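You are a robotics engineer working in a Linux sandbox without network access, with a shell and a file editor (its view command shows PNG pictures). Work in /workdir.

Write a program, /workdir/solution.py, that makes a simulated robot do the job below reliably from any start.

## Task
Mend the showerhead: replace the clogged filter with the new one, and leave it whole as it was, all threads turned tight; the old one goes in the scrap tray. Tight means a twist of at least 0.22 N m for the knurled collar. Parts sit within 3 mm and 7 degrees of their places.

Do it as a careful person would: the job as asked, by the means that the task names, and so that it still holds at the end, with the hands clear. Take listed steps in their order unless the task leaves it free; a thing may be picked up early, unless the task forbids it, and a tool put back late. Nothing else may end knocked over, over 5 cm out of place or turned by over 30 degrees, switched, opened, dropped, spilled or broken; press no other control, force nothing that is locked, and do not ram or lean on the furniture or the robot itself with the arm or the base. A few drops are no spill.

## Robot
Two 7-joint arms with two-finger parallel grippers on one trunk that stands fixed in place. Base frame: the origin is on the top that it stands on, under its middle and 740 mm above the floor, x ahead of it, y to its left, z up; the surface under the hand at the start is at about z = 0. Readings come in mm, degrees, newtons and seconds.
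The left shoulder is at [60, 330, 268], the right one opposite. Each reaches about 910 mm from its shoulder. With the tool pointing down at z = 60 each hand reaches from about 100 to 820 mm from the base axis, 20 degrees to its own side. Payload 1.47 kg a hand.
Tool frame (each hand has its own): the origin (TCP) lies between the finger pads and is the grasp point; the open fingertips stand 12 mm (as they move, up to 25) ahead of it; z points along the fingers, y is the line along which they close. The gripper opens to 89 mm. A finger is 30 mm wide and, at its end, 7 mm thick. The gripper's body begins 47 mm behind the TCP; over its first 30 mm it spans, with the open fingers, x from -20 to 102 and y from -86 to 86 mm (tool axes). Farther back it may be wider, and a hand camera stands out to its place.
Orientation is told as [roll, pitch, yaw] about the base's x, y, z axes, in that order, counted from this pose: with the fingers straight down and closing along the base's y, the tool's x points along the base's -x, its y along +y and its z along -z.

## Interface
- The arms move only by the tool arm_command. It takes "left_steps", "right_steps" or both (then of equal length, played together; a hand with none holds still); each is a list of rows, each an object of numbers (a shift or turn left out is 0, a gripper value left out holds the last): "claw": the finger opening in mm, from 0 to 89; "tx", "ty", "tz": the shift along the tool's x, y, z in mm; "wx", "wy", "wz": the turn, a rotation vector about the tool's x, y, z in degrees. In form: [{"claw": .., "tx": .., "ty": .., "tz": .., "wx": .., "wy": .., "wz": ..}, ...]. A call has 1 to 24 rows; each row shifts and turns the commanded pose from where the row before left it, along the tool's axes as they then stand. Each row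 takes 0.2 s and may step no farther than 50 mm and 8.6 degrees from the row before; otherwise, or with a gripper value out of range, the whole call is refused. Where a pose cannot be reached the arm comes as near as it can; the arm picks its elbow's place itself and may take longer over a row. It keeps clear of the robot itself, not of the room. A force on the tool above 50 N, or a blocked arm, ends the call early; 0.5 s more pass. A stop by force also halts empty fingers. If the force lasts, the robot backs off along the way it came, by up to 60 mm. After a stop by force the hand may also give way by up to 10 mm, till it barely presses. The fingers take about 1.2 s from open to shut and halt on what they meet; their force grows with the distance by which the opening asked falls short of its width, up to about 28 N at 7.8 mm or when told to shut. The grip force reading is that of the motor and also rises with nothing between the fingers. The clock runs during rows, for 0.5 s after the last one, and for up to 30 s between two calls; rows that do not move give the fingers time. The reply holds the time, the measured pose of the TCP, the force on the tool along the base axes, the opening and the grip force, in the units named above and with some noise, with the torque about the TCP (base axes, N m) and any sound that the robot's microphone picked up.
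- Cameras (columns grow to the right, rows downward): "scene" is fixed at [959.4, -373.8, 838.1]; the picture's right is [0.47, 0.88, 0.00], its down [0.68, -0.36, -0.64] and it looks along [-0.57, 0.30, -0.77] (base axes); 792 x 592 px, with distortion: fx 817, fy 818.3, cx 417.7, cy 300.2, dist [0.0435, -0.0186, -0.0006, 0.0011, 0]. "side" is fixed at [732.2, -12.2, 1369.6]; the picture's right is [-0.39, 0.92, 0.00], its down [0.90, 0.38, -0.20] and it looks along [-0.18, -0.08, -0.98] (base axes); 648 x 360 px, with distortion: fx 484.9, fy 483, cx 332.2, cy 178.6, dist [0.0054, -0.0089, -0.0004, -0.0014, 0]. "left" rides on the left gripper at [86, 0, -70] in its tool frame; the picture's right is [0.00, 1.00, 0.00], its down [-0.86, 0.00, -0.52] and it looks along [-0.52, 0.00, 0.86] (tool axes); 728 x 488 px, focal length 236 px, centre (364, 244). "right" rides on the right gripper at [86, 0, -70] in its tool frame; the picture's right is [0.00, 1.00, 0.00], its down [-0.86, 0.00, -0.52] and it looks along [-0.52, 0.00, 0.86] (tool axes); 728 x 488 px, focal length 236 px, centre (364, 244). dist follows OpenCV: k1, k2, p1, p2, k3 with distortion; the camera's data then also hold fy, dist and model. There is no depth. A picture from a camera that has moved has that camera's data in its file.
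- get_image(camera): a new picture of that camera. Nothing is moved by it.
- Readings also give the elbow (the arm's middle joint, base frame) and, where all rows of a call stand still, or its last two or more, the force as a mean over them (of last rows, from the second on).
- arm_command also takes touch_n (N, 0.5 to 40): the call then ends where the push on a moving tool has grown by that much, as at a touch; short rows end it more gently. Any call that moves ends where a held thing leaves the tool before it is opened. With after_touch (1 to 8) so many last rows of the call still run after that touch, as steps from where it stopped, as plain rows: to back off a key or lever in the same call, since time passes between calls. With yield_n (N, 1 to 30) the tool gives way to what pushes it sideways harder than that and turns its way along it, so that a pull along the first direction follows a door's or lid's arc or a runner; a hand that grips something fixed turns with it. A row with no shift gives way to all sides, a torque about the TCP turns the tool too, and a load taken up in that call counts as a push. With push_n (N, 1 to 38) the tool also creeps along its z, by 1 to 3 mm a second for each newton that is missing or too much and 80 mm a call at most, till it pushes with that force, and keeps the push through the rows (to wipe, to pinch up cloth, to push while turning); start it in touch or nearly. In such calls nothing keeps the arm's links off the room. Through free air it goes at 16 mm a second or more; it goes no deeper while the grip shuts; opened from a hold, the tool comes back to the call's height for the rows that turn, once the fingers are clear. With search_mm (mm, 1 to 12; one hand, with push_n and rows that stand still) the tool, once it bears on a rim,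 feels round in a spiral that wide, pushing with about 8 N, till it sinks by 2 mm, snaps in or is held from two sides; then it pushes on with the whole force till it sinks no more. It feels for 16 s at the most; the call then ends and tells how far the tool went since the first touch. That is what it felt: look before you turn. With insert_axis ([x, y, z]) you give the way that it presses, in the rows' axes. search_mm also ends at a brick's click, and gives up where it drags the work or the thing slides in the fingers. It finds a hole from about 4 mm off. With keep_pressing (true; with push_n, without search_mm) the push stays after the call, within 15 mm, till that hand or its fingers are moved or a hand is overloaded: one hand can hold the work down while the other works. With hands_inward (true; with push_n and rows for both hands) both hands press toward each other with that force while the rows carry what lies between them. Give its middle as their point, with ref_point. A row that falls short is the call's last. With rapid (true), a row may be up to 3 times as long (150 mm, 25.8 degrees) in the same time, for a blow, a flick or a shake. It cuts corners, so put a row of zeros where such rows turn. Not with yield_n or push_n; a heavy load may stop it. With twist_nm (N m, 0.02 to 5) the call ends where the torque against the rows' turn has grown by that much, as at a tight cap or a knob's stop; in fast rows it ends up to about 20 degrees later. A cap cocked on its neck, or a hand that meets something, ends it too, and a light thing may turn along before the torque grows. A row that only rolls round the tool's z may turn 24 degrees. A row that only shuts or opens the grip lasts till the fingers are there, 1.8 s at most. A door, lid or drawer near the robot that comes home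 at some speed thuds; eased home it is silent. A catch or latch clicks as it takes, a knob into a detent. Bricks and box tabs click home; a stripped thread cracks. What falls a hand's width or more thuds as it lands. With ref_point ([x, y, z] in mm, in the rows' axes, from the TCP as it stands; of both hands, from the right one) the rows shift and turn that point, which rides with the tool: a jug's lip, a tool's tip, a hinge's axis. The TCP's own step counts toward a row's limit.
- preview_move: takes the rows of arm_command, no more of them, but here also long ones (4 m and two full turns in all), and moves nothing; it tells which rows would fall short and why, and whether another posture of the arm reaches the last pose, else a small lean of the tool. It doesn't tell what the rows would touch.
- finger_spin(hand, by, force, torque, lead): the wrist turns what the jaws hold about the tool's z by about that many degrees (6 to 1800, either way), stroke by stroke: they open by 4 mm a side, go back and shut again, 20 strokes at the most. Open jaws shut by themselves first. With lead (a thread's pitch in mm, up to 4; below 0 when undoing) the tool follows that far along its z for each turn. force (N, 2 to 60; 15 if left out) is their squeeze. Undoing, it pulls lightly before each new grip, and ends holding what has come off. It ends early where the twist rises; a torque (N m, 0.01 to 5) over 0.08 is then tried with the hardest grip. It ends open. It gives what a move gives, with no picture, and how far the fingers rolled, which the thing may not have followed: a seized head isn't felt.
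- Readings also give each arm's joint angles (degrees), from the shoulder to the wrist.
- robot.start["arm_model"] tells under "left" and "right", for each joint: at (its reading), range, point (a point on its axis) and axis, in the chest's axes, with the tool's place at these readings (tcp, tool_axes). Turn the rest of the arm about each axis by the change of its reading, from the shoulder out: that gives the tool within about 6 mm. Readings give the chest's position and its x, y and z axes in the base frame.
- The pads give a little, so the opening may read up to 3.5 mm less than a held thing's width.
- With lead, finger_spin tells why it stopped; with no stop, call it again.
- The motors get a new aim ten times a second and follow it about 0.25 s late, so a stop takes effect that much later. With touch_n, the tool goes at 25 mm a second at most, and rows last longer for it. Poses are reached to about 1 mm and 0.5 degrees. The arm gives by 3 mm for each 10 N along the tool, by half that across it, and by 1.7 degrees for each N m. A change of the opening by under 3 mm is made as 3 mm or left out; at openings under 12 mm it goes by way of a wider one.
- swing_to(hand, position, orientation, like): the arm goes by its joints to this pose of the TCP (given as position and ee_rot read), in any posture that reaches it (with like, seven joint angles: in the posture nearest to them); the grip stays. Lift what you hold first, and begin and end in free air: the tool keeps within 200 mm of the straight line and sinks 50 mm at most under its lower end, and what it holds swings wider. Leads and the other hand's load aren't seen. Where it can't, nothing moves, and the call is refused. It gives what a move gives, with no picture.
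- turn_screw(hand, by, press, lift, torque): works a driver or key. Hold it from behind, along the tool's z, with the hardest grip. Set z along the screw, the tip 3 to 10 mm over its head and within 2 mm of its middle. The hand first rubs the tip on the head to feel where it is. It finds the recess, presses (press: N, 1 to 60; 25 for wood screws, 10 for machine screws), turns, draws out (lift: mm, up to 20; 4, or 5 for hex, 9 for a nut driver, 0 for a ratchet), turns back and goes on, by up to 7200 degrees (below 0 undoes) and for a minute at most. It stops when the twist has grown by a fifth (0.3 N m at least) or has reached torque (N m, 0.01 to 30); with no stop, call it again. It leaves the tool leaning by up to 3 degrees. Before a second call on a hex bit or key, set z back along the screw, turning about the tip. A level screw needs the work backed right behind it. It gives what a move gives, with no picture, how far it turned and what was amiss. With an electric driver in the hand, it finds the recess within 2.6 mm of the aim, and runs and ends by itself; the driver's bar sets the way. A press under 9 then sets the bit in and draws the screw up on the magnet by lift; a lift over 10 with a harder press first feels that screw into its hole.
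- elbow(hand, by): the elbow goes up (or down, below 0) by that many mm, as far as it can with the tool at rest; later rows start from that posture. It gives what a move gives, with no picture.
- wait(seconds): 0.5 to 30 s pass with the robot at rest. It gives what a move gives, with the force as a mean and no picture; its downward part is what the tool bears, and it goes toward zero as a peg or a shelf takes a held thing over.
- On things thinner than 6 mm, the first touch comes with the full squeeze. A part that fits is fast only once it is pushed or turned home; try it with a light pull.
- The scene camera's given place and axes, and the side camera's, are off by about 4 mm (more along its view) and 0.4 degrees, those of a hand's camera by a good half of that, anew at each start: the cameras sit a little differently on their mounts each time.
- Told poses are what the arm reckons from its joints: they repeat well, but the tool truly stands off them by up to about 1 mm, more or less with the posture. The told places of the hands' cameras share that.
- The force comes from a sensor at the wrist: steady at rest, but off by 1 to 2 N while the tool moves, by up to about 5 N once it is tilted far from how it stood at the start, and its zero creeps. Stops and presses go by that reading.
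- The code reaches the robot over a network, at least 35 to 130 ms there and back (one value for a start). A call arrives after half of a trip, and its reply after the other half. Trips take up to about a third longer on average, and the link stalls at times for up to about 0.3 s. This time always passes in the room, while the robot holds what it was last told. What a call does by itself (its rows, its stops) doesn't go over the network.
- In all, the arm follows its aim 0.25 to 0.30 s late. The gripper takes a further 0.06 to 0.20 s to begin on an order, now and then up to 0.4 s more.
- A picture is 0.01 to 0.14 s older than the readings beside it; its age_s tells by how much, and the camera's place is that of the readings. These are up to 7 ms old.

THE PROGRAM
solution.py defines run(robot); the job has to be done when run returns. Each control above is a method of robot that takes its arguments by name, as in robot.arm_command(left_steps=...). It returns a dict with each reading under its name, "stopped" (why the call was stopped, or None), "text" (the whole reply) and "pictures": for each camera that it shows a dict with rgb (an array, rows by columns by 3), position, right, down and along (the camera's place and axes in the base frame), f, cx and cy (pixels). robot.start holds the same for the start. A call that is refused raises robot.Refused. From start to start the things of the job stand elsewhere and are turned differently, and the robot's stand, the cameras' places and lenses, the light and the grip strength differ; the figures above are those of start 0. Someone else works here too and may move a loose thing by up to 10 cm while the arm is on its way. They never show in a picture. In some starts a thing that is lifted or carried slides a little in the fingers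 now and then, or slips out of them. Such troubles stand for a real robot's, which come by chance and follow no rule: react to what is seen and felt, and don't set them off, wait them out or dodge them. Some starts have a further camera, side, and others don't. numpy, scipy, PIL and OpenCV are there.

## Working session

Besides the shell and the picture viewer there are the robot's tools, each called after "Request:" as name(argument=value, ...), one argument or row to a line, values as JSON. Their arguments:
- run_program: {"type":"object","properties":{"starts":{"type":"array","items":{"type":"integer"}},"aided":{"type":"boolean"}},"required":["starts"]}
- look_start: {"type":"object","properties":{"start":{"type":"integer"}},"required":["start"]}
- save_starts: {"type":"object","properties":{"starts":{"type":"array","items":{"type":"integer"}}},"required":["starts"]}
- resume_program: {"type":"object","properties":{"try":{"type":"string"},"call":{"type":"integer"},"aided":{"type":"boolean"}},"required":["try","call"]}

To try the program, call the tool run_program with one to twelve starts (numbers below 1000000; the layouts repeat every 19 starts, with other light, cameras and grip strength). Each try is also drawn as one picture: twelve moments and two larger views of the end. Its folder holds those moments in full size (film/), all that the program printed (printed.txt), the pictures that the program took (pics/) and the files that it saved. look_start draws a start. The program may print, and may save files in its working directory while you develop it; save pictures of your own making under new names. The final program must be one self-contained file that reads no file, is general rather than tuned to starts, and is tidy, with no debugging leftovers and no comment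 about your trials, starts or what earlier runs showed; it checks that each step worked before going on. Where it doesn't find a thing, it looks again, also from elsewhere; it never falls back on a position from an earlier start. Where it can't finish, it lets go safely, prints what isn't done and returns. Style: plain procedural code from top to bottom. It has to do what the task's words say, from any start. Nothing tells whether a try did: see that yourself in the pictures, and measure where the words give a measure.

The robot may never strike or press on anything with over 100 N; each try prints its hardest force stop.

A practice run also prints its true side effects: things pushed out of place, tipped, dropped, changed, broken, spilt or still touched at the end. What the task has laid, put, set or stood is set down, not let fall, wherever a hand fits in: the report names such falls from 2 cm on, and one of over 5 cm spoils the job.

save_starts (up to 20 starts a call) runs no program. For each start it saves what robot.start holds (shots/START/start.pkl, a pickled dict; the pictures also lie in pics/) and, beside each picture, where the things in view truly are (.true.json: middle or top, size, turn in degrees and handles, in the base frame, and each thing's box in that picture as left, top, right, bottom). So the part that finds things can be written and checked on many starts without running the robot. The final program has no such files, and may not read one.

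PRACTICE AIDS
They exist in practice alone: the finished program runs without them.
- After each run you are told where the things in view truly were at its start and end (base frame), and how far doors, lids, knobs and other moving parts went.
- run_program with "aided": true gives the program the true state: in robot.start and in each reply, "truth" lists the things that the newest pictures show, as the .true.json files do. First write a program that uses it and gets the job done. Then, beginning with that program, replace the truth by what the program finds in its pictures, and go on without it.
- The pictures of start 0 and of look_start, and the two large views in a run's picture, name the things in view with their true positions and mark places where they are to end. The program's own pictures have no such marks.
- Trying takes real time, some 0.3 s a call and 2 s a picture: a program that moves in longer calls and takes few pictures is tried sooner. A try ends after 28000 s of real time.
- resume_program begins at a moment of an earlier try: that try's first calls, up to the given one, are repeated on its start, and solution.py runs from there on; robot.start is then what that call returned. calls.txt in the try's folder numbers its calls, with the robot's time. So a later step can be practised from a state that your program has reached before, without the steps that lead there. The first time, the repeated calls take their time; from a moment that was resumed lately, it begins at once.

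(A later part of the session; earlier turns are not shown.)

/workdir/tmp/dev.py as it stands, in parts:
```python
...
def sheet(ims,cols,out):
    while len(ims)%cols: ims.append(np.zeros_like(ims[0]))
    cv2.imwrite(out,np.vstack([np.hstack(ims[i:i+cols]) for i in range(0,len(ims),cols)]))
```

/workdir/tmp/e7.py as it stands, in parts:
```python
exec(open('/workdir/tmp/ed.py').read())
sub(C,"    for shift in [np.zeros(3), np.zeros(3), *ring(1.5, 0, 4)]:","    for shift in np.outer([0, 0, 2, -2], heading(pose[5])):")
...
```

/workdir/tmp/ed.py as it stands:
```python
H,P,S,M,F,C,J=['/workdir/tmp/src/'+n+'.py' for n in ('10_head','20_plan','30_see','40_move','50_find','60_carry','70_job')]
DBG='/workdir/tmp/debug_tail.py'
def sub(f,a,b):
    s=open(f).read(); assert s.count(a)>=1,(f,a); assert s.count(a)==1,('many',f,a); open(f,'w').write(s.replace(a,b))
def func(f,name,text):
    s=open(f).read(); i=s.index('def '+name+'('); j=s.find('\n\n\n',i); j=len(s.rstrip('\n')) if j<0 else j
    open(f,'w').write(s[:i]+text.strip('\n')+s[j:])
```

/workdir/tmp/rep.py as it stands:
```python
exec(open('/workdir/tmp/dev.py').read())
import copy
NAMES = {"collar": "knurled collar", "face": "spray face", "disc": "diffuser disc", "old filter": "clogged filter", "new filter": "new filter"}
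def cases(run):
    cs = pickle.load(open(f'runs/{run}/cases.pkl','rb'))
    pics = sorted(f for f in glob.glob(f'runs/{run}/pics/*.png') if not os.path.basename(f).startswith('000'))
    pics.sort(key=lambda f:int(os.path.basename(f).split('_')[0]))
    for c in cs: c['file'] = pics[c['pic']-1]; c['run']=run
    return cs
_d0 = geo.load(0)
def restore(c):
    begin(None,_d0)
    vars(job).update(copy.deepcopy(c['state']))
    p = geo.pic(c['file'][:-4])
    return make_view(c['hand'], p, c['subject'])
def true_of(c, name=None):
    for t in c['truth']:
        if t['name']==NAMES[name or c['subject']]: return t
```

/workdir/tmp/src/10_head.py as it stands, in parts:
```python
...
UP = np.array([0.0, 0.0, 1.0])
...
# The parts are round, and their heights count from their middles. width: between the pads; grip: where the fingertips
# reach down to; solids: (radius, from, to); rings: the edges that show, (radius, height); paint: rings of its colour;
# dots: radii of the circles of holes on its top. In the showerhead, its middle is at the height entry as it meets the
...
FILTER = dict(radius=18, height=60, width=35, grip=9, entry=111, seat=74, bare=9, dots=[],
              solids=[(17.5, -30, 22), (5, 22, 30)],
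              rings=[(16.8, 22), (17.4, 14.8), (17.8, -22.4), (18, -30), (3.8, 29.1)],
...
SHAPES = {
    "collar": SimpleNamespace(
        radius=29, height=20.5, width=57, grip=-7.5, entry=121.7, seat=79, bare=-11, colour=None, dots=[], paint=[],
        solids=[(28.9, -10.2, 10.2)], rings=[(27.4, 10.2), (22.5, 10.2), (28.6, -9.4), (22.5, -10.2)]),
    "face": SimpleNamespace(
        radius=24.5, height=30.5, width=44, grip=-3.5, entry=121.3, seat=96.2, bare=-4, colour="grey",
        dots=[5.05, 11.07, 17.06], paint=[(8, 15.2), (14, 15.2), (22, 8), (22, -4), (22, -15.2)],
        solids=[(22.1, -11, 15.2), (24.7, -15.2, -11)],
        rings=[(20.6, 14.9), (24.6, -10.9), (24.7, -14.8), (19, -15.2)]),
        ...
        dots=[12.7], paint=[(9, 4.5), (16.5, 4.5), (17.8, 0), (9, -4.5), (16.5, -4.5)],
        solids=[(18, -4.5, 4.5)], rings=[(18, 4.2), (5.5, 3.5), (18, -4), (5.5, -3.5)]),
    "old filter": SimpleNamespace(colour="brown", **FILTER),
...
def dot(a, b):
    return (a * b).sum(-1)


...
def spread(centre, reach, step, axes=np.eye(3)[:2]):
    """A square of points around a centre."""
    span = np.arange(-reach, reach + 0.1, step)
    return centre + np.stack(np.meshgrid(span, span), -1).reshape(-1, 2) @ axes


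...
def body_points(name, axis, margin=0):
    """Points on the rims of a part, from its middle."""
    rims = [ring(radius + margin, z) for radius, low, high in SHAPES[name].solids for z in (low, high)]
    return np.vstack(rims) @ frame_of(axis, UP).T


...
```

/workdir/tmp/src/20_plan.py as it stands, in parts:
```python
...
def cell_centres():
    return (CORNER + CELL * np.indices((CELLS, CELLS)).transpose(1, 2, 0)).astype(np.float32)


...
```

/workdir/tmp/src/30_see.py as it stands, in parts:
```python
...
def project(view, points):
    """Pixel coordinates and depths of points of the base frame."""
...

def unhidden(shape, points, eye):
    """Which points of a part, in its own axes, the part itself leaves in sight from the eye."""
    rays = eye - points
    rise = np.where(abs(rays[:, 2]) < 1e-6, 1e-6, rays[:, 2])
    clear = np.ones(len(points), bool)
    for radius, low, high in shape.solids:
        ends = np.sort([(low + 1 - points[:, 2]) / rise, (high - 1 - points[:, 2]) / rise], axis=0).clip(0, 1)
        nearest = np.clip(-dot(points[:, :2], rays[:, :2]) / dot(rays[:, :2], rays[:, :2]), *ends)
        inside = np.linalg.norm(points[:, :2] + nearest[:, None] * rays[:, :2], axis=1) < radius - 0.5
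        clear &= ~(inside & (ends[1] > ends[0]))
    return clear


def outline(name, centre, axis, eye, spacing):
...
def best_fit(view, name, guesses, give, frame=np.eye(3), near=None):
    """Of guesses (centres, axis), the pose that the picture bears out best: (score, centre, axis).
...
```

```bash
cd /workdir; ls runs/024_start10 | head; ls runs/024_start10/pics | sed -n 40,70p; cat tmp/t_sight.py; df -h . | tail -1
```

```text
calls.txt
cases.pkl
film
film.png
pics
printed.txt
solution.py
1007_right.png
1014_right.json
1014_right.png
1019_right.json
1019_right.png
1025_right.json
1025_right.png
1029_right.json
1029_right.png
1035_right.json
1035_right.png
1037_right.json
1037_right.png
1044_right.json
1044_right.png
1046_right.json
1046_right.png
104_right.json
104_right.png
1054_right.json
1054_right.png
1056_right.json
1056_right.png
1063_right.json
1063_right.png
1065_right.json
1065_right.png
1072_right.json
1072_right.png
1077_right.json
1077_right.png
exec(open('/workdir/tmp/rep.py').read())
ims=[]
_bf=best_fit; sc=[]
def best_fit(*a,**k):
    r=_bf(*a,**k); sc.append(round(float(r[0]),2)); return r
for run in sys.argv[1:]:
    for c in cases(run):
        n=c['subject']
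        if c['state']['parts'][n].where=='hand' or c['pic']<14: continue
        v=restore(c); sc.clear(); t0=time.time()
        close_look=lambda h,s:v
        try: sight(n,c['hand'],24)
        except Trouble as e: print(e)
        ce,ax=part_pose(n); t=true_of(c)
        if t is None: print(run,c['pic'],n,'no truth',sc); continue
        err=(ce-t['centre']); tilt=angle_between(ax,UP)
        bad=np.linalg.norm(err)>2.2 or abs(tilt-t['tilt'])>3
        print(run,c['pic'],n,job.parts[n].where,sc,err.round(1),round(tilt,1),t['tilt'],round(time.time()-t0,1),'BAD' if bad else '')
        if bad or sc[0]<0.68: ims.append(crop(v,n,ce,ax,f"{run[-7:]} {c['pic']} {sc}",half=70,sc=3))
if ims: sheet(ims[:12],3,'tmp/a.png')
/dev/vda        252G  2.4G   79G   3% /
```

```bash
cd /workdir; sed -n 228,238p runs/024_start10/calls.txt | cut -c1-260; cat > tmp/t_col.py <<'E'
exec(open('/workdir/tmp/rep.py').read())
ims=[]
cs={c['pic']:c for c in cases('024_start10')}
for p in (46,47,52,53,54,55,56,66,67):
    c=cs[p]; v=restore(c); t=true_of(c,'collar')
    ce=np.array(t['centre'],float)
    im=cv2.resize(np.clip(v.rgb[:,:,::-1]*1.3,0,255).astype(np.uint8),None,fx=3,fy=3,interpolation=cv2.INTER_CUBIC)
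    u,w=(project(v,ce)[0]*3).astype(int); h=240
    im=cv2.copyMakeBorder(im,h,h,h,h,0)[w:w+2*h,u:u+2*h].copy(); cv2.putText(im,f"{p} tilt {t['tilt']}",(3,14),0,.5,(0,255,255),1); ims.append(im)
sheet(ims,3,'tmp/a.png')
E
python3 tmp/t_col.py
```

```text
228 409.6 s arm_command
229 410.6 s wait
230 410.6 s get_image
231 412.8 s arm_command
232 414.4 s arm_command
233 415.2 s preview_move
234 418.1 s arm_command
235 420.6 s wait
236 421.4 s arm_command
237 421.5 s get_image
238 421.9 s get_image
```

View /workdir/tmp/a.png

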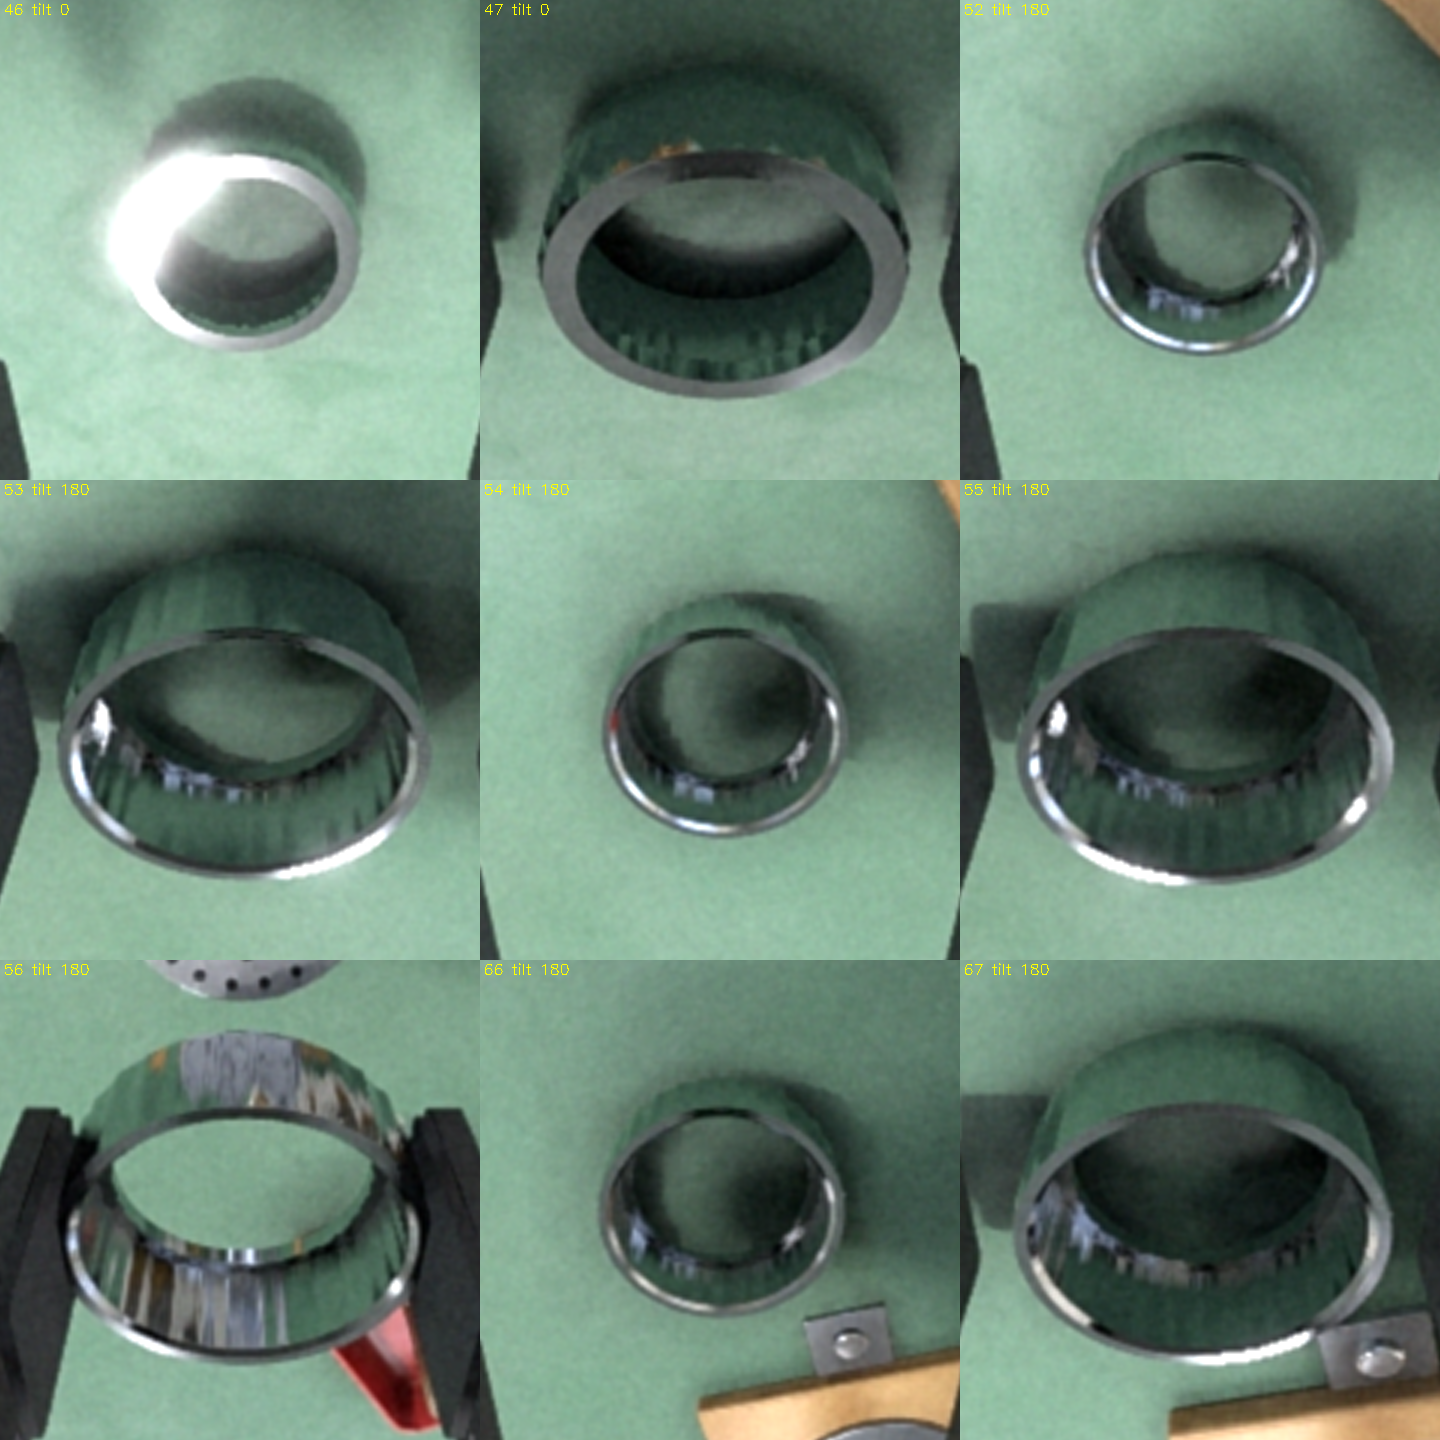

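```bash
cd /workdir; cat > tmp/t_col2.py <<'E'
exec(open('/workdir/tmp/rep.py').read())
import matplotlib; matplotlib.use('Agg')
E
python3 -c "import matplotlib" ; cat > tmp/t_col2.py <<'E'
exec(open('/workdir/tmp/rep.py').read())
cs=[c for c in cases('024_start10') if c['subject']=='collar' and c['pic']>=52 and c['state']['parts']['collar'].where!='hand'][:14]
vs=[]
for c in cs:
    v=restore(c); vs.append((v,np.array(true_of(c,'collar')['centre'],float)))
for ro in (27.6,28,28.4,28.8):
  for ri in (25,25.4,25.8,26.2):
    SHAPES['collar'].rings=[(27.4, 10.2), (22.5, 10.2), (ro, -10.2), (ri, -10.2)]
    out=[]
    for v,ce in vs[:8]:
        s,cc,ax=best_fit(v,'collar',[(spread(ce*[1,1,0]+10.2*UP,2,1),-UP)],(3,3,.4,1,1,6))
        out.append((s,*(cc-ce)))
    out=np.array(out); print(ro,ri,out.mean(0).round(2),out.std(0).round(2))
E
python3 tmp/t_col2.py
```

```text
Traceback (most recent call last):
  File "<string>", line 1, in <module>
    import matplotlib
ModuleNotFoundError: No module named 'matplotlib'
Traceback (most recent call last):
  File "/workdir/tmp/t_col2.py", line 5, in <module>
    v=restore(c); vs.append((v,np.array(true_of(c,'collar')['centre'],float)))
                                        ~~~~~~~~~~~~~~~~~~~^^^^^^^^^^
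TypeError: 'NoneType' object is not subscriptable
```

```bash
cd /workdir; sed -i "s/!='hand'\]\[:14\]/!='hand' and true_of(c,'collar')][:14]/" tmp/t_col2.py; python3 tmp/t_col2.py
```

```text
27.6 25 [ 0.78 -0.76  0.66  0.24] [0.03 0.98 0.94 0.05]
27.6 25.4 [ 0.78 -0.61  0.85  0.2 ] [0.03 1.   0.64 0.09]
27.6 25.8 [ 0.79 -0.26  0.49  0.21] [0.02 1.06 1.   0.05]
27.6 26.2 [ 0.79 -0.25  0.29  0.2 ] [0.01 0.84 1.15 0.07]
28 25 [ 0.78 -0.6   0.56  0.31] [0.04 0.68 0.75 0.1 ]
28 25.4 [ 0.79 -0.58  0.66  0.28] [0.03 0.81 0.74 0.18]
28 25.8 [ 0.79 -0.43  0.74  0.29] [0.02 0.71 0.85 0.22]
28 26.2 [ 0.8  -0.11  0.32  0.45] [0.02 0.58 0.59 0.08]
28.4 25 [ 0.78 -0.22  0.35  0.37] [0.03 0.6  0.54 0.09]
28.4 25.4 [ 0.79 -0.32  0.44  0.32] [0.03 0.66 0.7  0.12]
28.4 25.8 [ 0.79 -0.38  0.49  0.32] [0.02 0.73 0.74 0.15]
28.4 26.2 [ 0.79 -0.13  0.29  0.47] [0.02 0.52 0.53 0.07]
28.8 25 [ 0.76 -0.17  0.32  0.13] [0.05 0.59 0.48 0.05]
28.8 25.4 [ 0.78 -0.33  0.46  0.14] [0.04 0.6  0.66 0.03]
28.8 25.8 [ 0.79 -0.16  0.21  0.15] [0.03 0.56 0.54 0.05]
28.8 26.2 [ 0.79 -0.05  0.17  0.19] [0.02 0.4  0.41 0.11]
```

```bash
cd /workdir; cat > tmp/t_col3.py <<'E'
exec(open('/workdir/tmp/rep.py').read())
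SHAPES['collar'].rings=[(27.4, 10.2), (22.5, 10.2), (28.6, -9.9), (26.2, -10.2)]
for run in sorted(glob.glob('runs/02[0-4]*/cases.pkl')):
    run=run.split('/')[1]
    try: cs=[c for c in cases(run) if c['subject']=='collar' and c['state']['parts']['collar'].where=='table' and true_of(c,'collar')][:16]
    except Exception as e: print(run,e); continue
    for c in cs:
        v=restore(c); t=true_of(c,'collar'); ce=np.array(t['centre'],float)
        o=[]
        for ax in (UP,-UP):
            s,cc,a=best_fit(v,'collar',[(spread(ce*[1,1,0]+10.2*UP+[3,4,0],24,2),ax)],(3,3,.4,1,1,6))
            o.append((round(s,2),round(np.linalg.norm(cc-ce),1)))
        print(run,c['pic'],t['tilt'],round(v.tcp[2]),o,'WRONG' if (o[0][0]>o[1][0])!=(t['tilt']<90) else '')
E
python3 tmp/t_col3.py 2>&1 | sed 's/np.float64//g; s/np.float32//g'
```

```text
021_start0 15 0 25 [((0.84), (0.8)), ((0.54), (0.4))] 
021_start0 53 0 92 [((0.79), (0.7)), ((0.71), (7.0))] 
021_start0 54 0 24 [((0.8), (0.8)), ((0.51), (0.7))] 
021_start2 15 0 24 [((0.8), (0.5)), ((0.54), (0.9))] 
021_start2 55 0 92 [((0.73), (0.9)), ((0.71), (2.7))] 
021_start2 56 0 24 [((0.82), (0.9)), ((0.53), (1.8))] 
022_start1 15 0 24 [((0.82), (0.7)), ((0.48), (1.1))] 
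022_start3 15 0 24 [((0.78), (0.3)), ((0.48), (1.2))] 
022_start3 46 0 92 [((0.78), (0.6)), ((0.69), (6.5))] 
022_start3 47 0 24 [((0.76), (0.5)), ((0.46), (2.0))] 
022_start4 15 0 25 [((0.75), (0.6)), ((0.43), (1.3))] 
022_start5 15 0 24 [((0.74), (0.7)), ((0.42), (1.8))] 
022_start5 41 0 92 [((0.83), (1.4)), ((0.71), (1.3))] 
022_start5 42 0 25 [((0.75), (1.0)), ((0.43), (1.4))] 
022_start6 15 0 24 [((0.8), (0.6)), ((0.55), (1.2))] 
022_start7 15 0 25 [((0.78), (1.0)), ((0.52), (2.2))] 
022_start7 41 0 92 [((0.74), (1.2)), ((0.74), (1.8))] WRONG
022_start7 42 0 24 [((0.77), (0.9)), ((0.52), (1.9))] 
024_start1 15 0 24 [((0.75), (0.4)), ((0.56), (0.8))] 
024_start1 50 0 92 [((0.71), (0.7)), ((0.7), (2.1))] 
024_start1 51 0 24 [((0.75), (0.6)), ((0.57), (1.4))] 
024_start10 15 0 24 [((0.79), (0.7)), ((0.53), (1.6))] 
024_start10 41 0 92 [((0.79), (0.8)), ((0.76), (2.1))] 
024_start10 46 0 92 [((0.61), (0.8)), ((0.77), (4.6))] WRONG
024_start10 47 0 24 [((0.74), (0.6)), ((0.62), (1.5))] 
024_start10 52 180 92 [((0.65), (0.7)), ((0.81), (0.8))] 
024_start10 53 180 24 [((0.63), (0.9)), ((0.76), (0.8))] 
024_start10 54 180 92 [((0.71), (1.8)), ((0.83), (0.6))] 
024_start10 55 180 25 [((0.58), (1.5)), ((0.77), (0.7))] 
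024_start10 65 180 30 [((0.58), (1.0)), ((0.78), (0.6))] 
024_start10 66 180 91 [((0.68), (0.9)), ((0.8), (0.6))] 
024_start10 67 180 25 [((0.62), (0.9)), ((0.79), (0.7))] 
024_start10 115 180 24 [((0.62), (0.6)), ((0.79), (1.0))] 
024_start10 116 180 92 [((0.7), (3.0)), ((0.84), (0.6))] 
024_start10 117 180 24 [((0.61), (1.7)), ((0.84), (1.0))] 
024_start10 127 180 24 [((0.64), (0.4)), ((0.86), (0.9))] 
024_start10 128 180 92 [((0.66), (2.5)), ((0.79), (0.7))] 
024_start4 15 0 24 [((0.83), (1.1)), ((0.62), (1.7))] 
024_start4 41 0 91 [((0.82), (1.3)), ((0.73), (2.3))] 
024_start4 42 0 25 [((0.83), (1.1)), ((0.64), (1.8))] 
024_start6 15 0 24 [((0.82), (0.4)), ((0.67), (1.1))] 
024_start6 41 0 92 [((0.65), (5.2)), ((0.67), (3.6))] WRONG
024_start6 42 0 25 [((0.81), (0.5)), ((0.66), (1.2))] 
024_start6 43 0 92 [((0.69), (0.4)), ((0.68), (2.9))] 
024_start6 44 0 25 [((0.83), (0.6)), ((0.69), (1.2))] 
024_start8 15 0 25 [((0.86), (0.9)), ((0.69), (0.8))] 
024_start8 41 0 92 [((0.85), (0.8)), ((0.69), (3.0))] 
024_start8 42 0 24 [((0.86), (1.0)), ((0.7), (1.1))] 
024_start9 15 0 24 [((0.89), (0.7)), ((0.69), (1.3))] 
024_start9 43 0 92 [((0.91), (1.1)), ((0.79), (1.0))] 
024_start9 44 0 25 [((0.88), (0.8)), ((0.68), (1.2))] 
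```

```bash
cd /workdir; grep -n "solids" tmp/src/*.py; cat > /tmp/e.py <<'E'
exec(open('/workdir/tmp/ed.py').read())
sub(H,'''# reach down to; solids: (radius, from, to); rings''','''# reach down to; solids: (bore, radius, from, to); rings''')
sub(H,"solids=[(17.5, -30, 22), (5, 22, 30)]","solids=[(0, 17.5, -30, 22), (0, 5, 22, 30)]")
sub(H,"""        solids=[(28.9, -10.2, 10.2)], rings=[(27.4, 10.2), (22.5, 10.2), (28.6, -9.4), (22.5, -10.2)]),""",
"""        solids=[(26.2, 28.9, -10.2, 10.2), (22.5, 26.2, 8, 10.2)],
        rings=[(27.4, 10.2), (22.5, 10.2), (28.6, -9.9), (26.2, -10.2)]),""")
sub(H,"solids=[(22.1, -11, 15.2), (24.7, -15.2, -11)]","solids=[(0, 22.1, -11, 15.2), (0, 24.7, -15.2, -11)]")
sub(H,"solids=[(18, -4.5, 4.5)]","solids=[(0, 18, -4.5, 4.5)]")
sub(H,"for radius, low, high in SHAPES[name].solids for z in (low, high)]","for _, radius, *ends in SHAPES[name].solids for z in ends]")
func(S,"unhidden",'''
def unhidden(shape, points, eye):
    """Which points of a part, in its own axes, the part itself leaves in sight from the eye."""
    rays = eye - points
    rise = np.where(abs(rays[:, 2]) < 1e-6, 1e-6, rays[:, 2])
    clear = np.ones(len(points), bool)
    for bore, radius, low, high in shape.solids:
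        ends = np.sort([(low + 1 - points[:, 2]) / rise, (high - 1 - points[:, 2]) / rise], axis=0).clip(0, 1)
        nearest = np.clip(-dot(points[:, :2], rays[:, :2]) / dot(rays[:, :2], rays[:, :2]), *ends)
        radii = np.linalg.norm(points[:, :2] + np.vstack([nearest, ends])[..., None] * rays[:, :2], axis=-1)
        clear &= (radii.min(0) > radius - 0.5) | (radii.max(0) < bore + 0.3) | (ends[1] <= ends[0])
    return clear
''')
sub(S,"""    for radius, low, high in shape.solids:
        if eye[0] > radius:""","""    for _, radius, low, high in shape.solids:
        if eye[0] > radius:""")
E
python3 /tmp/e.py; sed -i "/^SHAPES\['collar'\].rings/d" tmp/t_col3.py; python3 tmp/t_col3.py 2>&1 | sed 's/np.float64//g; s/np.float32//g'
```

```text
tmp/src/10_head.py:28:# reach down to; solids: (radius, from, to); rings: the edges that show, (radius, height); paint: rings of its colour;
tmp/src/10_head.py:32:              solids=[(17.5, -30, 22), (5, 22, 30)],
tmp/src/10_head.py:38:        solids=[(28.9, -10.2, 10.2)], rings=[(27.4, 10.2), (22.5, 10.2), (28.6, -9.4), (22.5, -10.2)]),
tmp/src/10_head.py:42:        solids=[(22.1, -11, 15.2), (24.7, -15.2, -11)],
tmp/src/10_head.py:47:        solids=[(18, -4.5, 4.5)], rings=[(18, 4.2), (5.5, 3.5), (18, -4), (5.5, -3.5)]),
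tmp/src/10_head.py:127:    rims = [ring(radius + margin, z) for radius, low, high in SHAPES[name].solids for z in (low, high)]
tmp/src/30_see.py:239:    for radius, low, high in shape.solids:
tmp/src/30_see.py:253:    for radius, low, high in shape.solids:
021_start0 15 0 25 [((0.74), (0.8)), ((0.43), (2.4))] 
021_start0 53 0 92 [((0.72), (0.7)), ((0.65), (7.4))] 
021_start0 54 0 24 [((0.72), (0.8)), ((0.48), (1.6))] 
021_start2 15 0 24 [((0.78), (0.5)), ((0.52), (0.8))] 
021_start2 55 0 92 [((0.68), (0.9)), ((0.62), (2.7))] 
021_start2 56 0 24 [((0.81), (0.9)), ((0.57), (1.0))] 
022_start1 15 0 24 [((0.82), (0.7)), ((0.45), (0.9))] 
022_start3 15 0 24 [((0.74), (0.3)), ((0.47), (1.3))] 
022_start3 46 0 92 [((0.74), (0.6)), ((0.62), (6.4))] 
022_start3 47 0 24 [((0.72), (0.5)), ((0.45), (1.9))] 
022_start4 15 0 25 [((0.75), (0.5)), ((0.48), (1.2))] 
022_start5 15 0 24 [((0.69), (0.7)), ((0.37), (1.8))] 
022_start5 41 0 92 [((0.76), (1.4)), ((0.62), (1.3))] 
022_start5 42 0 25 [((0.69), (1.0)), ((0.39), (0.8))] 
022_start6 15 0 24 [((0.78), (0.5)), ((0.55), (1.3))] 
022_start7 15 0 25 [((0.74), (0.9)), ((0.45), (1.0))] 
022_start7 41 0 92 [((0.7), (1.1)), ((0.67), (2.3))] 
022_start7 42 0 24 [((0.73), (0.9)), ((0.45), (1.9))] 
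024_start1 15 0 24 [((0.74), (0.4)), ((0.54), (0.8))] 
024_start1 50 0 92 [((0.63), (0.6)), ((0.59), (2.1))] 
024_start1 51 0 24 [((0.73), (0.5)), ((0.54), (1.3))] 
024_start10 15 0 24 [((0.77), (0.6)), ((0.54), (1.5))] 
024_start10 41 0 92 [((0.76), (0.7)), ((0.68), (2.0))] 
024_start10 46 0 92 [((0.54), (5.8)), ((0.65), (4.6))] WRONG
024_start10 47 0 24 [((0.74), (0.6)), ((0.59), (1.5))] 
024_start10 52 180 92 [((0.63), (1.0)), ((0.75), (0.8))] 
024_start10 53 180 24 [((0.6), (0.8)), ((0.69), (0.7))] 
024_start10 54 180 92 [((0.66), (1.1)), ((0.8), (0.5))] 
024_start10 55 180 25 [((0.53), (1.7)), ((0.68), (0.7))] 
024_start10 65 180 30 [((0.53), (1.4)), ((0.7), (0.6))] 
024_start10 66 180 91 [((0.62), (0.9)), ((0.76), (0.6))] 
024_start10 67 180 25 [((0.58), (0.9)), ((0.7), (0.6))] 
024_start10 115 180 24 [((0.54), (0.6)), ((0.67), (1.0))] 
024_start10 116 180 92 [((0.68), (3.0)), ((0.82), (0.6))] 
024_start10 117 180 24 [((0.56), (1.6)), ((0.72), (1.0))] 
024_start10 127 180 24 [((0.54), (1.3)), ((0.73), (1.0))] 
024_start10 128 180 92 [((0.69), (0.8)), ((0.78), (0.7))] 
024_start4 15 0 24 [((0.82), (1.0)), ((0.61), (1.6))] 
024_start4 41 0 91 [((0.82), (1.3)), ((0.7), (2.1))] 
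024_start4 42 0 25 [((0.83), (1.0)), ((0.64), (1.6))] 
024_start6 15 0 24 [((0.82), (0.4)), ((0.64), (1.1))] 
024_start6 41 0 92 [((0.63), (0.5)), ((0.59), (3.6))] 
024_start6 42 0 25 [((0.79), (0.4)), ((0.64), (1.3))] 
024_start6 43 0 92 [((0.66), (0.5)), ((0.6), (2.5))] 
024_start6 44 0 25 [((0.83), (0.5)), ((0.66), (1.1))] 
024_start8 15 0 25 [((0.8), (0.8)), ((0.59), (0.4))] 
024_start8 41 0 92 [((0.83), (0.8)), ((0.56), (0.9))] 
024_start8 42 0 24 [((0.8), (0.9)), ((0.62), (1.1))] 
024_start9 15 0 24 [((0.8), (0.7)), ((0.59), (1.4))] 
024_start9 43 0 92 [((0.85), (1.1)), ((0.67), (1.1))] 
024_start9 44 0 25 [((0.79), (0.8)), ((0.58), (1.2))] 
```

```bash
cd /workdir; grep -n -B6 -A3 "cannot get out" runs/024_start8/printed.txt | cut -c1-330 | head -90
```

```text
6-   head [73.8, -96.2, 0.0] tray [196.0, 98.0, 87.5] leaflet [-212.5, -210.0, 71.2] ['scene', 'right', 'left', 'side']
7-== [c13 p4 t25] search ['new filter'] cpu 13
8-   spot [c17 p8 t25] new filter 0.37 ([209.0, -325.0, 30.0], [0.0, 0.0, 1.0])
9-== [c17 p8 t25] choose_hand [] cpu 16
10-   hand left [ 60. 150.] [0.0, 210.0]
11-== [c17 p8 t25] calibrate [] cpu 18
12:Trouble: the right arm cannot get out of the way.
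13-   make_way right [-240.0, -180.0, 340.0, -0.0, 0.0, 375.0] j [55.0, -72.0, 46.0, 119.0, 49.0, 116.0, -96.0] elb [-125.1, -528.0, 392.2]
14-   travel [c26 p8 t76] left [74.0, -96.0, 160.0, 0.0, 0.0, 0.0] off [-0.5, -0.0, -0.5, 0.1, 0.1, 0.1] j [71.0, -3.0, 17.0, 132.0, 1.0, 51.0, -93.0] elb 5
15-      move [c29 p9 t80] False [75.6, -100.9, 120.7, 0.1, 0.1, 0.1] goal [76.0, -101.5, 120.0, 0.0, 0.0, 0.0] F [0.1, -0.2, 0.0] T [0.03, 0.01, 0.0] w 75.9 
--
66-   sight [c187 p32 t377] disc left [0.96] table [291.1, -52.1, 4.4] [0.0, -0.0, 1.0] TRUE [291.0, -52.0, 5.0] tilt 0 yaw 90.0
67-   travel [c191 p32 t386] left [63.0, -78.0, 183.0, 0.0, 0.0, 120.0] off [-0.5, -0.0, -0.2, 0.0, 0.1, 0.0] j [57.0, -10.0, 32.0, 134.0, 6.0, 54.0, 25.0] elb 29
68-   grip  [c193 p33 t386] disc [0.89, 0.89] in hand [-0.6, 0.1, 20.7] 0.5 change [-0.5, 0.1, 0.1] -> [61.7, -78.1, 162.1] TRUE [62.0, -78.0, 162.0] tilt 1 yaw 90.0
69-   sight [c195 p34 t389] new filter left [0.82] head [75.7, -100.5, 74.0] [-0.0, -0.0, 1.0] TRUE [75.0, -101.0, 74.0] tilt 0 yaw 146.0
70-      move [c197 p34 t394] True [76.2, -101.2, 122.1, 0.0, 0.5, 120.0] goal [75.4, -100.5, 118.2, 0.0, 0.5, 120.0] F [-0.2, -0.4, 0.7] T [0.08, -0.03, 0.01] w 36.0 [75.9, -100.8, 101.4]
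71-   sight [c200 p35 t397] disc left [0.93] head [76.1, -100.9, 101.5] [0.0, -0.0, 1.0] TRUE [76.0, -101.0, 102.0] tilt 0 yaw 90.0
72:Trouble: the right arm cannot get out of the way.
73:Trouble: the right arm cannot get out of the way.
74:Trouble: the right arm cannot get out of the way.
75-   travel [c211 p35 t449] left [244.0, -197.0, 95.0, 0.0, 0.0, 105.0] off [0.3, -0.3, -0.2, 0.2, -0.1, 0.1] j [50.0, 28.0, 24.0, 105.0, -14.0, 50.0, 5.0] elb 45
76-   sight [c213 p36 t450] face left [0.89] table [243.8, -196.7, 15.4] [-0.0, 0.0, 1.0] TRUE [243.0, -197.0, 15.0] tilt 0 yaw 85.0
77-      move [c215 p36 t456] False [244.1, -197.0, 35.0, -0.1, -0.2, 105.1] goal [243.8, -196.7, 35.3, 0.0, 0.0, 105.0] F [-0.3, -0.2, -0.4] T [0.03, -0.05, 0.0] w 63.3 
```

```bash
cd /workdir; sed -n 1,5p runs/024_start8/printed.txt | cut -c1-250; grep -E "make_way|travel" runs/024_start8/printed.txt | cut -c1-200; cat tmp/t_plan.py; cat tmp/t_hand.py
```

```text
== [c0 p0 t0] survey [] cpu 1
   travel [c2 p0 t8] left [260.0, -20.0, 340.0, 0.0, 0.0, 140.0] off [0.1, -0.1, -0.2, -0.1, 0.2, 0.0] j [39.0, -16.0, 18.0, 114.0, 5.0, 81.0, 16.0] elb 26
      preview: right hand would fall short: row 15, 16, 17, 18, 19, 20, 21, 22, 23, 24 (row 15: the arm would meet the other arm; short by 33.0 mm and 9.0 degrees; another posture of the arm reaches the last pose)
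   make_way left [360.0, 130.0, 340.0, -0.0, -0.0, 219.0] j [21.0, -23.0, 10.0, 121.0, 4.0, 82.0, 68.0] elb [-7.1, 346.3, 558.1]
   travel [c9 p0 t25] right [-40.0, 120.0, 420.0, 0.0, 0.0, -54.0] off [0.3, 0.4, 0.5, 0.1, -0.1, -0.2] j [19.0, -2.0, 82.0, 85.0, 2.0, 95.0, -25.0] elb 10
   travel [c2 p0 t8] left [260.0, -20.0, 340.0, 0.0, 0.0, 140.0] off [0.1, -0.1, -0.2, -0.1, 0.2, 0.0] j [39.0, -16.0, 18.0, 114.0, 5.0, 81.0, 16.0] elb 26
   make_way left [360.0, 130.0, 340.0, -0.0, -0.0, 219.0] j [21.0, -23.0, 10.0, 121.0, 4.0, 82.0, 68.0] elb [-7.1, 346.3, 558.1]
   travel [c9 p0 t25] right [-40.0, 120.0, 420.0, 0.0, 0.0, -54.0] off [0.3, 0.4, 0.5, 0.1, -0.1, -0.2] j [19.0, -2.0, 82.0, 85.0, 2.0, 95.0, -25.0] elb 10
   make_way right [-240.0, -180.0, 340.0, -0.0, 0.0, 375.0] j [55.0, -72.0, 46.0, 119.0, 49.0, 116.0, -96.0] elb [-125.1, -528.0, 392.2]
   travel [c26 p8 t76] left [74.0, -96.0, 160.0, 0.0, 0.0, 0.0] off [-0.5, -0.0, -0.5, 0.1, 0.1, 0.1] j [71.0, -3.0, 17.0, 132.0, 1.0, 51.0, -93.0] elb 5
   travel [c45 p13 t104] left [75.0, -100.0, 148.0, 0.0, 0.0, 60.0] off [0.3, -0.1, 0.2, 0.1, 0.0, 0.1] j [80.0, -1.0, 8.0, 132.0, 0.0, 49.0, -32.0] elb 1
   travel [c90 p13 t219] left [195.0, -100.0, 99.0, 0.0, 0.0, 150.0] off [-0.1, -0.3, -0.2, 0.0, 0.1, 0.0] j [50.0, 8.0, 23.0, 131.0, -5.0, 41.0, 46.0] elb 16
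   travel [c101 p15 t236] left [75.0, -100.0, 156.0, 0.0, 0.0, 120.0] off [-0.3, 0.2, 0.5, -0.1, -0.1, 0.0] j [56.0, -2.0, 32.0, 132.0, 2.0, 50.0, 27.0] elb 6
   travel [c109 p16 t249] left [243.0, -196.0, 110.0, 0.0, -0.0, 120.0] off [-0.1, -0.2, -0.2, -0.1, -0.0, 0.0] j [50.0, 26.0, 23.0, 105.0, -13.0, 52.0, 20.0] elb 42
   travel [c120 p18 t269] left [75.0, -100.0, 162.0, 0.0, 0.0, 120.0] off [0.1, 0.2, -0.1, 0.2, -0.1, 0.0] j [54.0, -3.0, 34.0, 132.0, 3.0, 51.0, 26.0] elb 9
   travel [c128 p19 t281] left [291.0, -52.0, 100.0, 0.0, -0.0, 120.0] off [0.6, -0.2, -0.1, -0.1, -0.0, 0.0] j [39.0, 7.0, 20.0, 132.0, -4.0, 42.0, 2.0] elb 12
   travel [c139 p21 t298] left [75.0, -100.0, 150.0, 0.0, 0.0, 120.0] off [-0.5, 0.0, 0.2, 0.1, 0.1, -0.1] j [52.0, -2.0, 36.0, 133.0, 2.0, 49.0, 27.0] elb 7
   travel [c147 p22 t311] left [196.0, 98.0, 139.0, 0.0, 0.0, 120.0] off [-0.0, -0.0, -0.3, 0.1, -0.0, 0.0] j [46.0, -36.0, 14.0, 163.0, 10.0, 52.0, -9.0] elb 42
   travel [c160 p26 t330] left [212.0, -324.0, 108.0, 0.0, -30.0, 195.0] off [-0.2, -0.1, -0.3, -0.1, -0.1, -0.1] j [55.0, 53.0, 22.0, 64.0, 13.0, 68.0, 78.0] elb 39
   travel [c170 p28 t347] left [34.0, -96.0, 195.0, 0.0, -30.0, 175.0] off [-0.1, 0.3, -0.4, 0.0, 0.2, 0.1] j [58.0, -1.0, 22.0, 126.0, 31.0, 67.0, 59.0] elb 2
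   travel [c181 p30 t368] left [291.0, -52.0, 97.0, 0.0, 0.0, 120.0] off [-0.3, 0.1, -0.3, 0.1, 0.1, 0.0] j [44.0, 7.0, 14.0, 132.0, -2.0, 40.0, 0.0] elb 9
   travel [c191 p32 t386] left [63.0, -78.0, 183.0, 0.0, 0.0, 120.0] off [-0.5, -0.0, -0.2, 0.0, 0.1, 0.0] j [57.0, -10.0, 32.0, 134.0, 6.0, 54.0, 25.0] elb 29
   travel [c211 p35 t449] left [244.0, -197.0, 95.0, 0.0, 0.0, 105.0] off [0.3, -0.3, -0.2, 0.2, -0.1, 0.1] j [50.0, 28.0, 24.0, 105.0, -14.0, 50.0, 5.0] elb 45
   travel [c221 p37 t466] left [61.0, -80.0, 193.0, 0.0, -0.0, 125.0] off [-0.1, 0.2, -0.3, 0.0, -0.1, 0.0] j [54.0, -11.0, 34.0, 132.0, 8.0, 57.0, 29.0] elb 31
   travel [c234 p40 t486] left [196.0, -101.0, 92.0, 0.0, 0.0, 150.0] off [0.3, -0.0, 0.1, -0.1, 0.0, 0.0] j [45.0, 10.0, 28.0, 131.0, -7.0, 41.0, 48.0] elb 23
   travel [c244 p42 t502] left [54.0, -88.0, 182.0, 0.0, 0.0, 150.0] off [-0.3, 0.2, -0.4, -0.1, -0.1, 0.0] j [52.0, -8.0, 38.0, 132.0, 6.0, 55.0, 56.0] elb 26
   travel [c257 p45 t522] left [75.0, -100.0, 154.0, 0.0, 0.0, 150.0] off [0.2, -0.3, -0.3, 0.0, 0.2, -0.1] j [50.0, -2.0, 38.0, 132.0, 1.0, 50.0, 57.0] elb 7
   travel [c313 p46 t648] left [260.0, -120.0, 340.0, 0.0, 0.0, 174.0] off [0.9, 0.4, 0.1, 0.0, -0.1, -0.0] j [35.0, 3.0, 32.0, 95.0, -2.0, 82.0, 61.0] elb 7
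exec(open('tmp/dev.py').read())
for s in map(int,sys.argv[1:]):
    d=geo.load(s); T=truth_of(s); begin(None,d); t0=time.time()
    views=[make_view(c,p) for c,p in d['pictures'].items()]
    map_table(views); job.head=find_head(views); job.tray=find_tray(views); job.leaflet=find_leaflet(views); map_obstacles()
    for name in ("collar", "face", "disc", "old filter"): job.parts[name].centre = seat_of(name)
    views=[make_view(c,p,'new filter') for c,p in d['pictures'].items()]
    t1=time.time(); sc,c,a=spot_part('new filter',views); t2=time.time()
    print(s,'filter',round(sc,2),None if c is None else (c-T['new filter']['centre']).round(),None if a is None else a.round(1),round(t2-t1,1),end=' | ')
    p=job.parts['new filter']; p.where='table'; p.centre=np.array(T['new filter']['centre']); map_obstacles()
    look_toward=look_around=lambda *a:None
    try: choose_hand()
    except Trouble as e: print(e); continue
    print(job.hand,job.yaws,np.array(job.view_yaws),round(time.time()-t2,1))
    for n,g,hs in (('face','table',[job.hand]),('old filter','tray',[job.hand]),('new filter','head',SHOULDER)):
        t0=time.time(); c,h,pose=choose_grasp(n,g,hs)
        if h is None: print('    ',n,'none'); continue
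        A=tool_axes(pose); p=job.parts[n]; c2,w,p2=choose_setting(n,h,(p.centre-pose[:3])@A,p.axis@A,g,pose[5])
        print('    ',n,round(c,1),h,pose.round().astype(int),'->',w,p2.round().astype(int),round(c2,1),round(time.time()-t0,1))
exec(open('tmp/dev.py').read())
for s in map(int,sys.argv[1:]):
    d=geo.load(s); T=truth_of(s); begin(None,d); t0=time.time()
    views=[make_view(c,p) for c,p in d['pictures'].items()]
    map_table(views); job.head=find_head(views); job.tray=find_tray(views); job.leaflet=find_leaflet(views); map_obstacles()
    for name in ("collar", "face", "disc", "old filter"): job.parts[name].centre = seat_of(name)
    p=job.parts['new filter']; p.where='table'; p.centre=np.array(T['new filter']['centre']); map_obstacles()
    yaws=np.arange(0,360,20)
    for hand in SHOULDER:
        job.hand=hand
        poses = np.array([turning_pose(yaw) for yaw in yaws])
        print(s,hand,[round(min(choose_grasp(name, goal, hands)[0], 80),1) for name, goal, hands in (("old filter", "tray", [hand]), ("new filter", "head", SHOULDER))])
        for z in (0,27,65): print('    ',np.minimum(pose_costs(hand, raised(poses, z), 76, ("head",)),99).round(1).tolist())
    choose_hand(); print('  ->',job.hand,job.yaws,np.array(job.view_yaws))
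```

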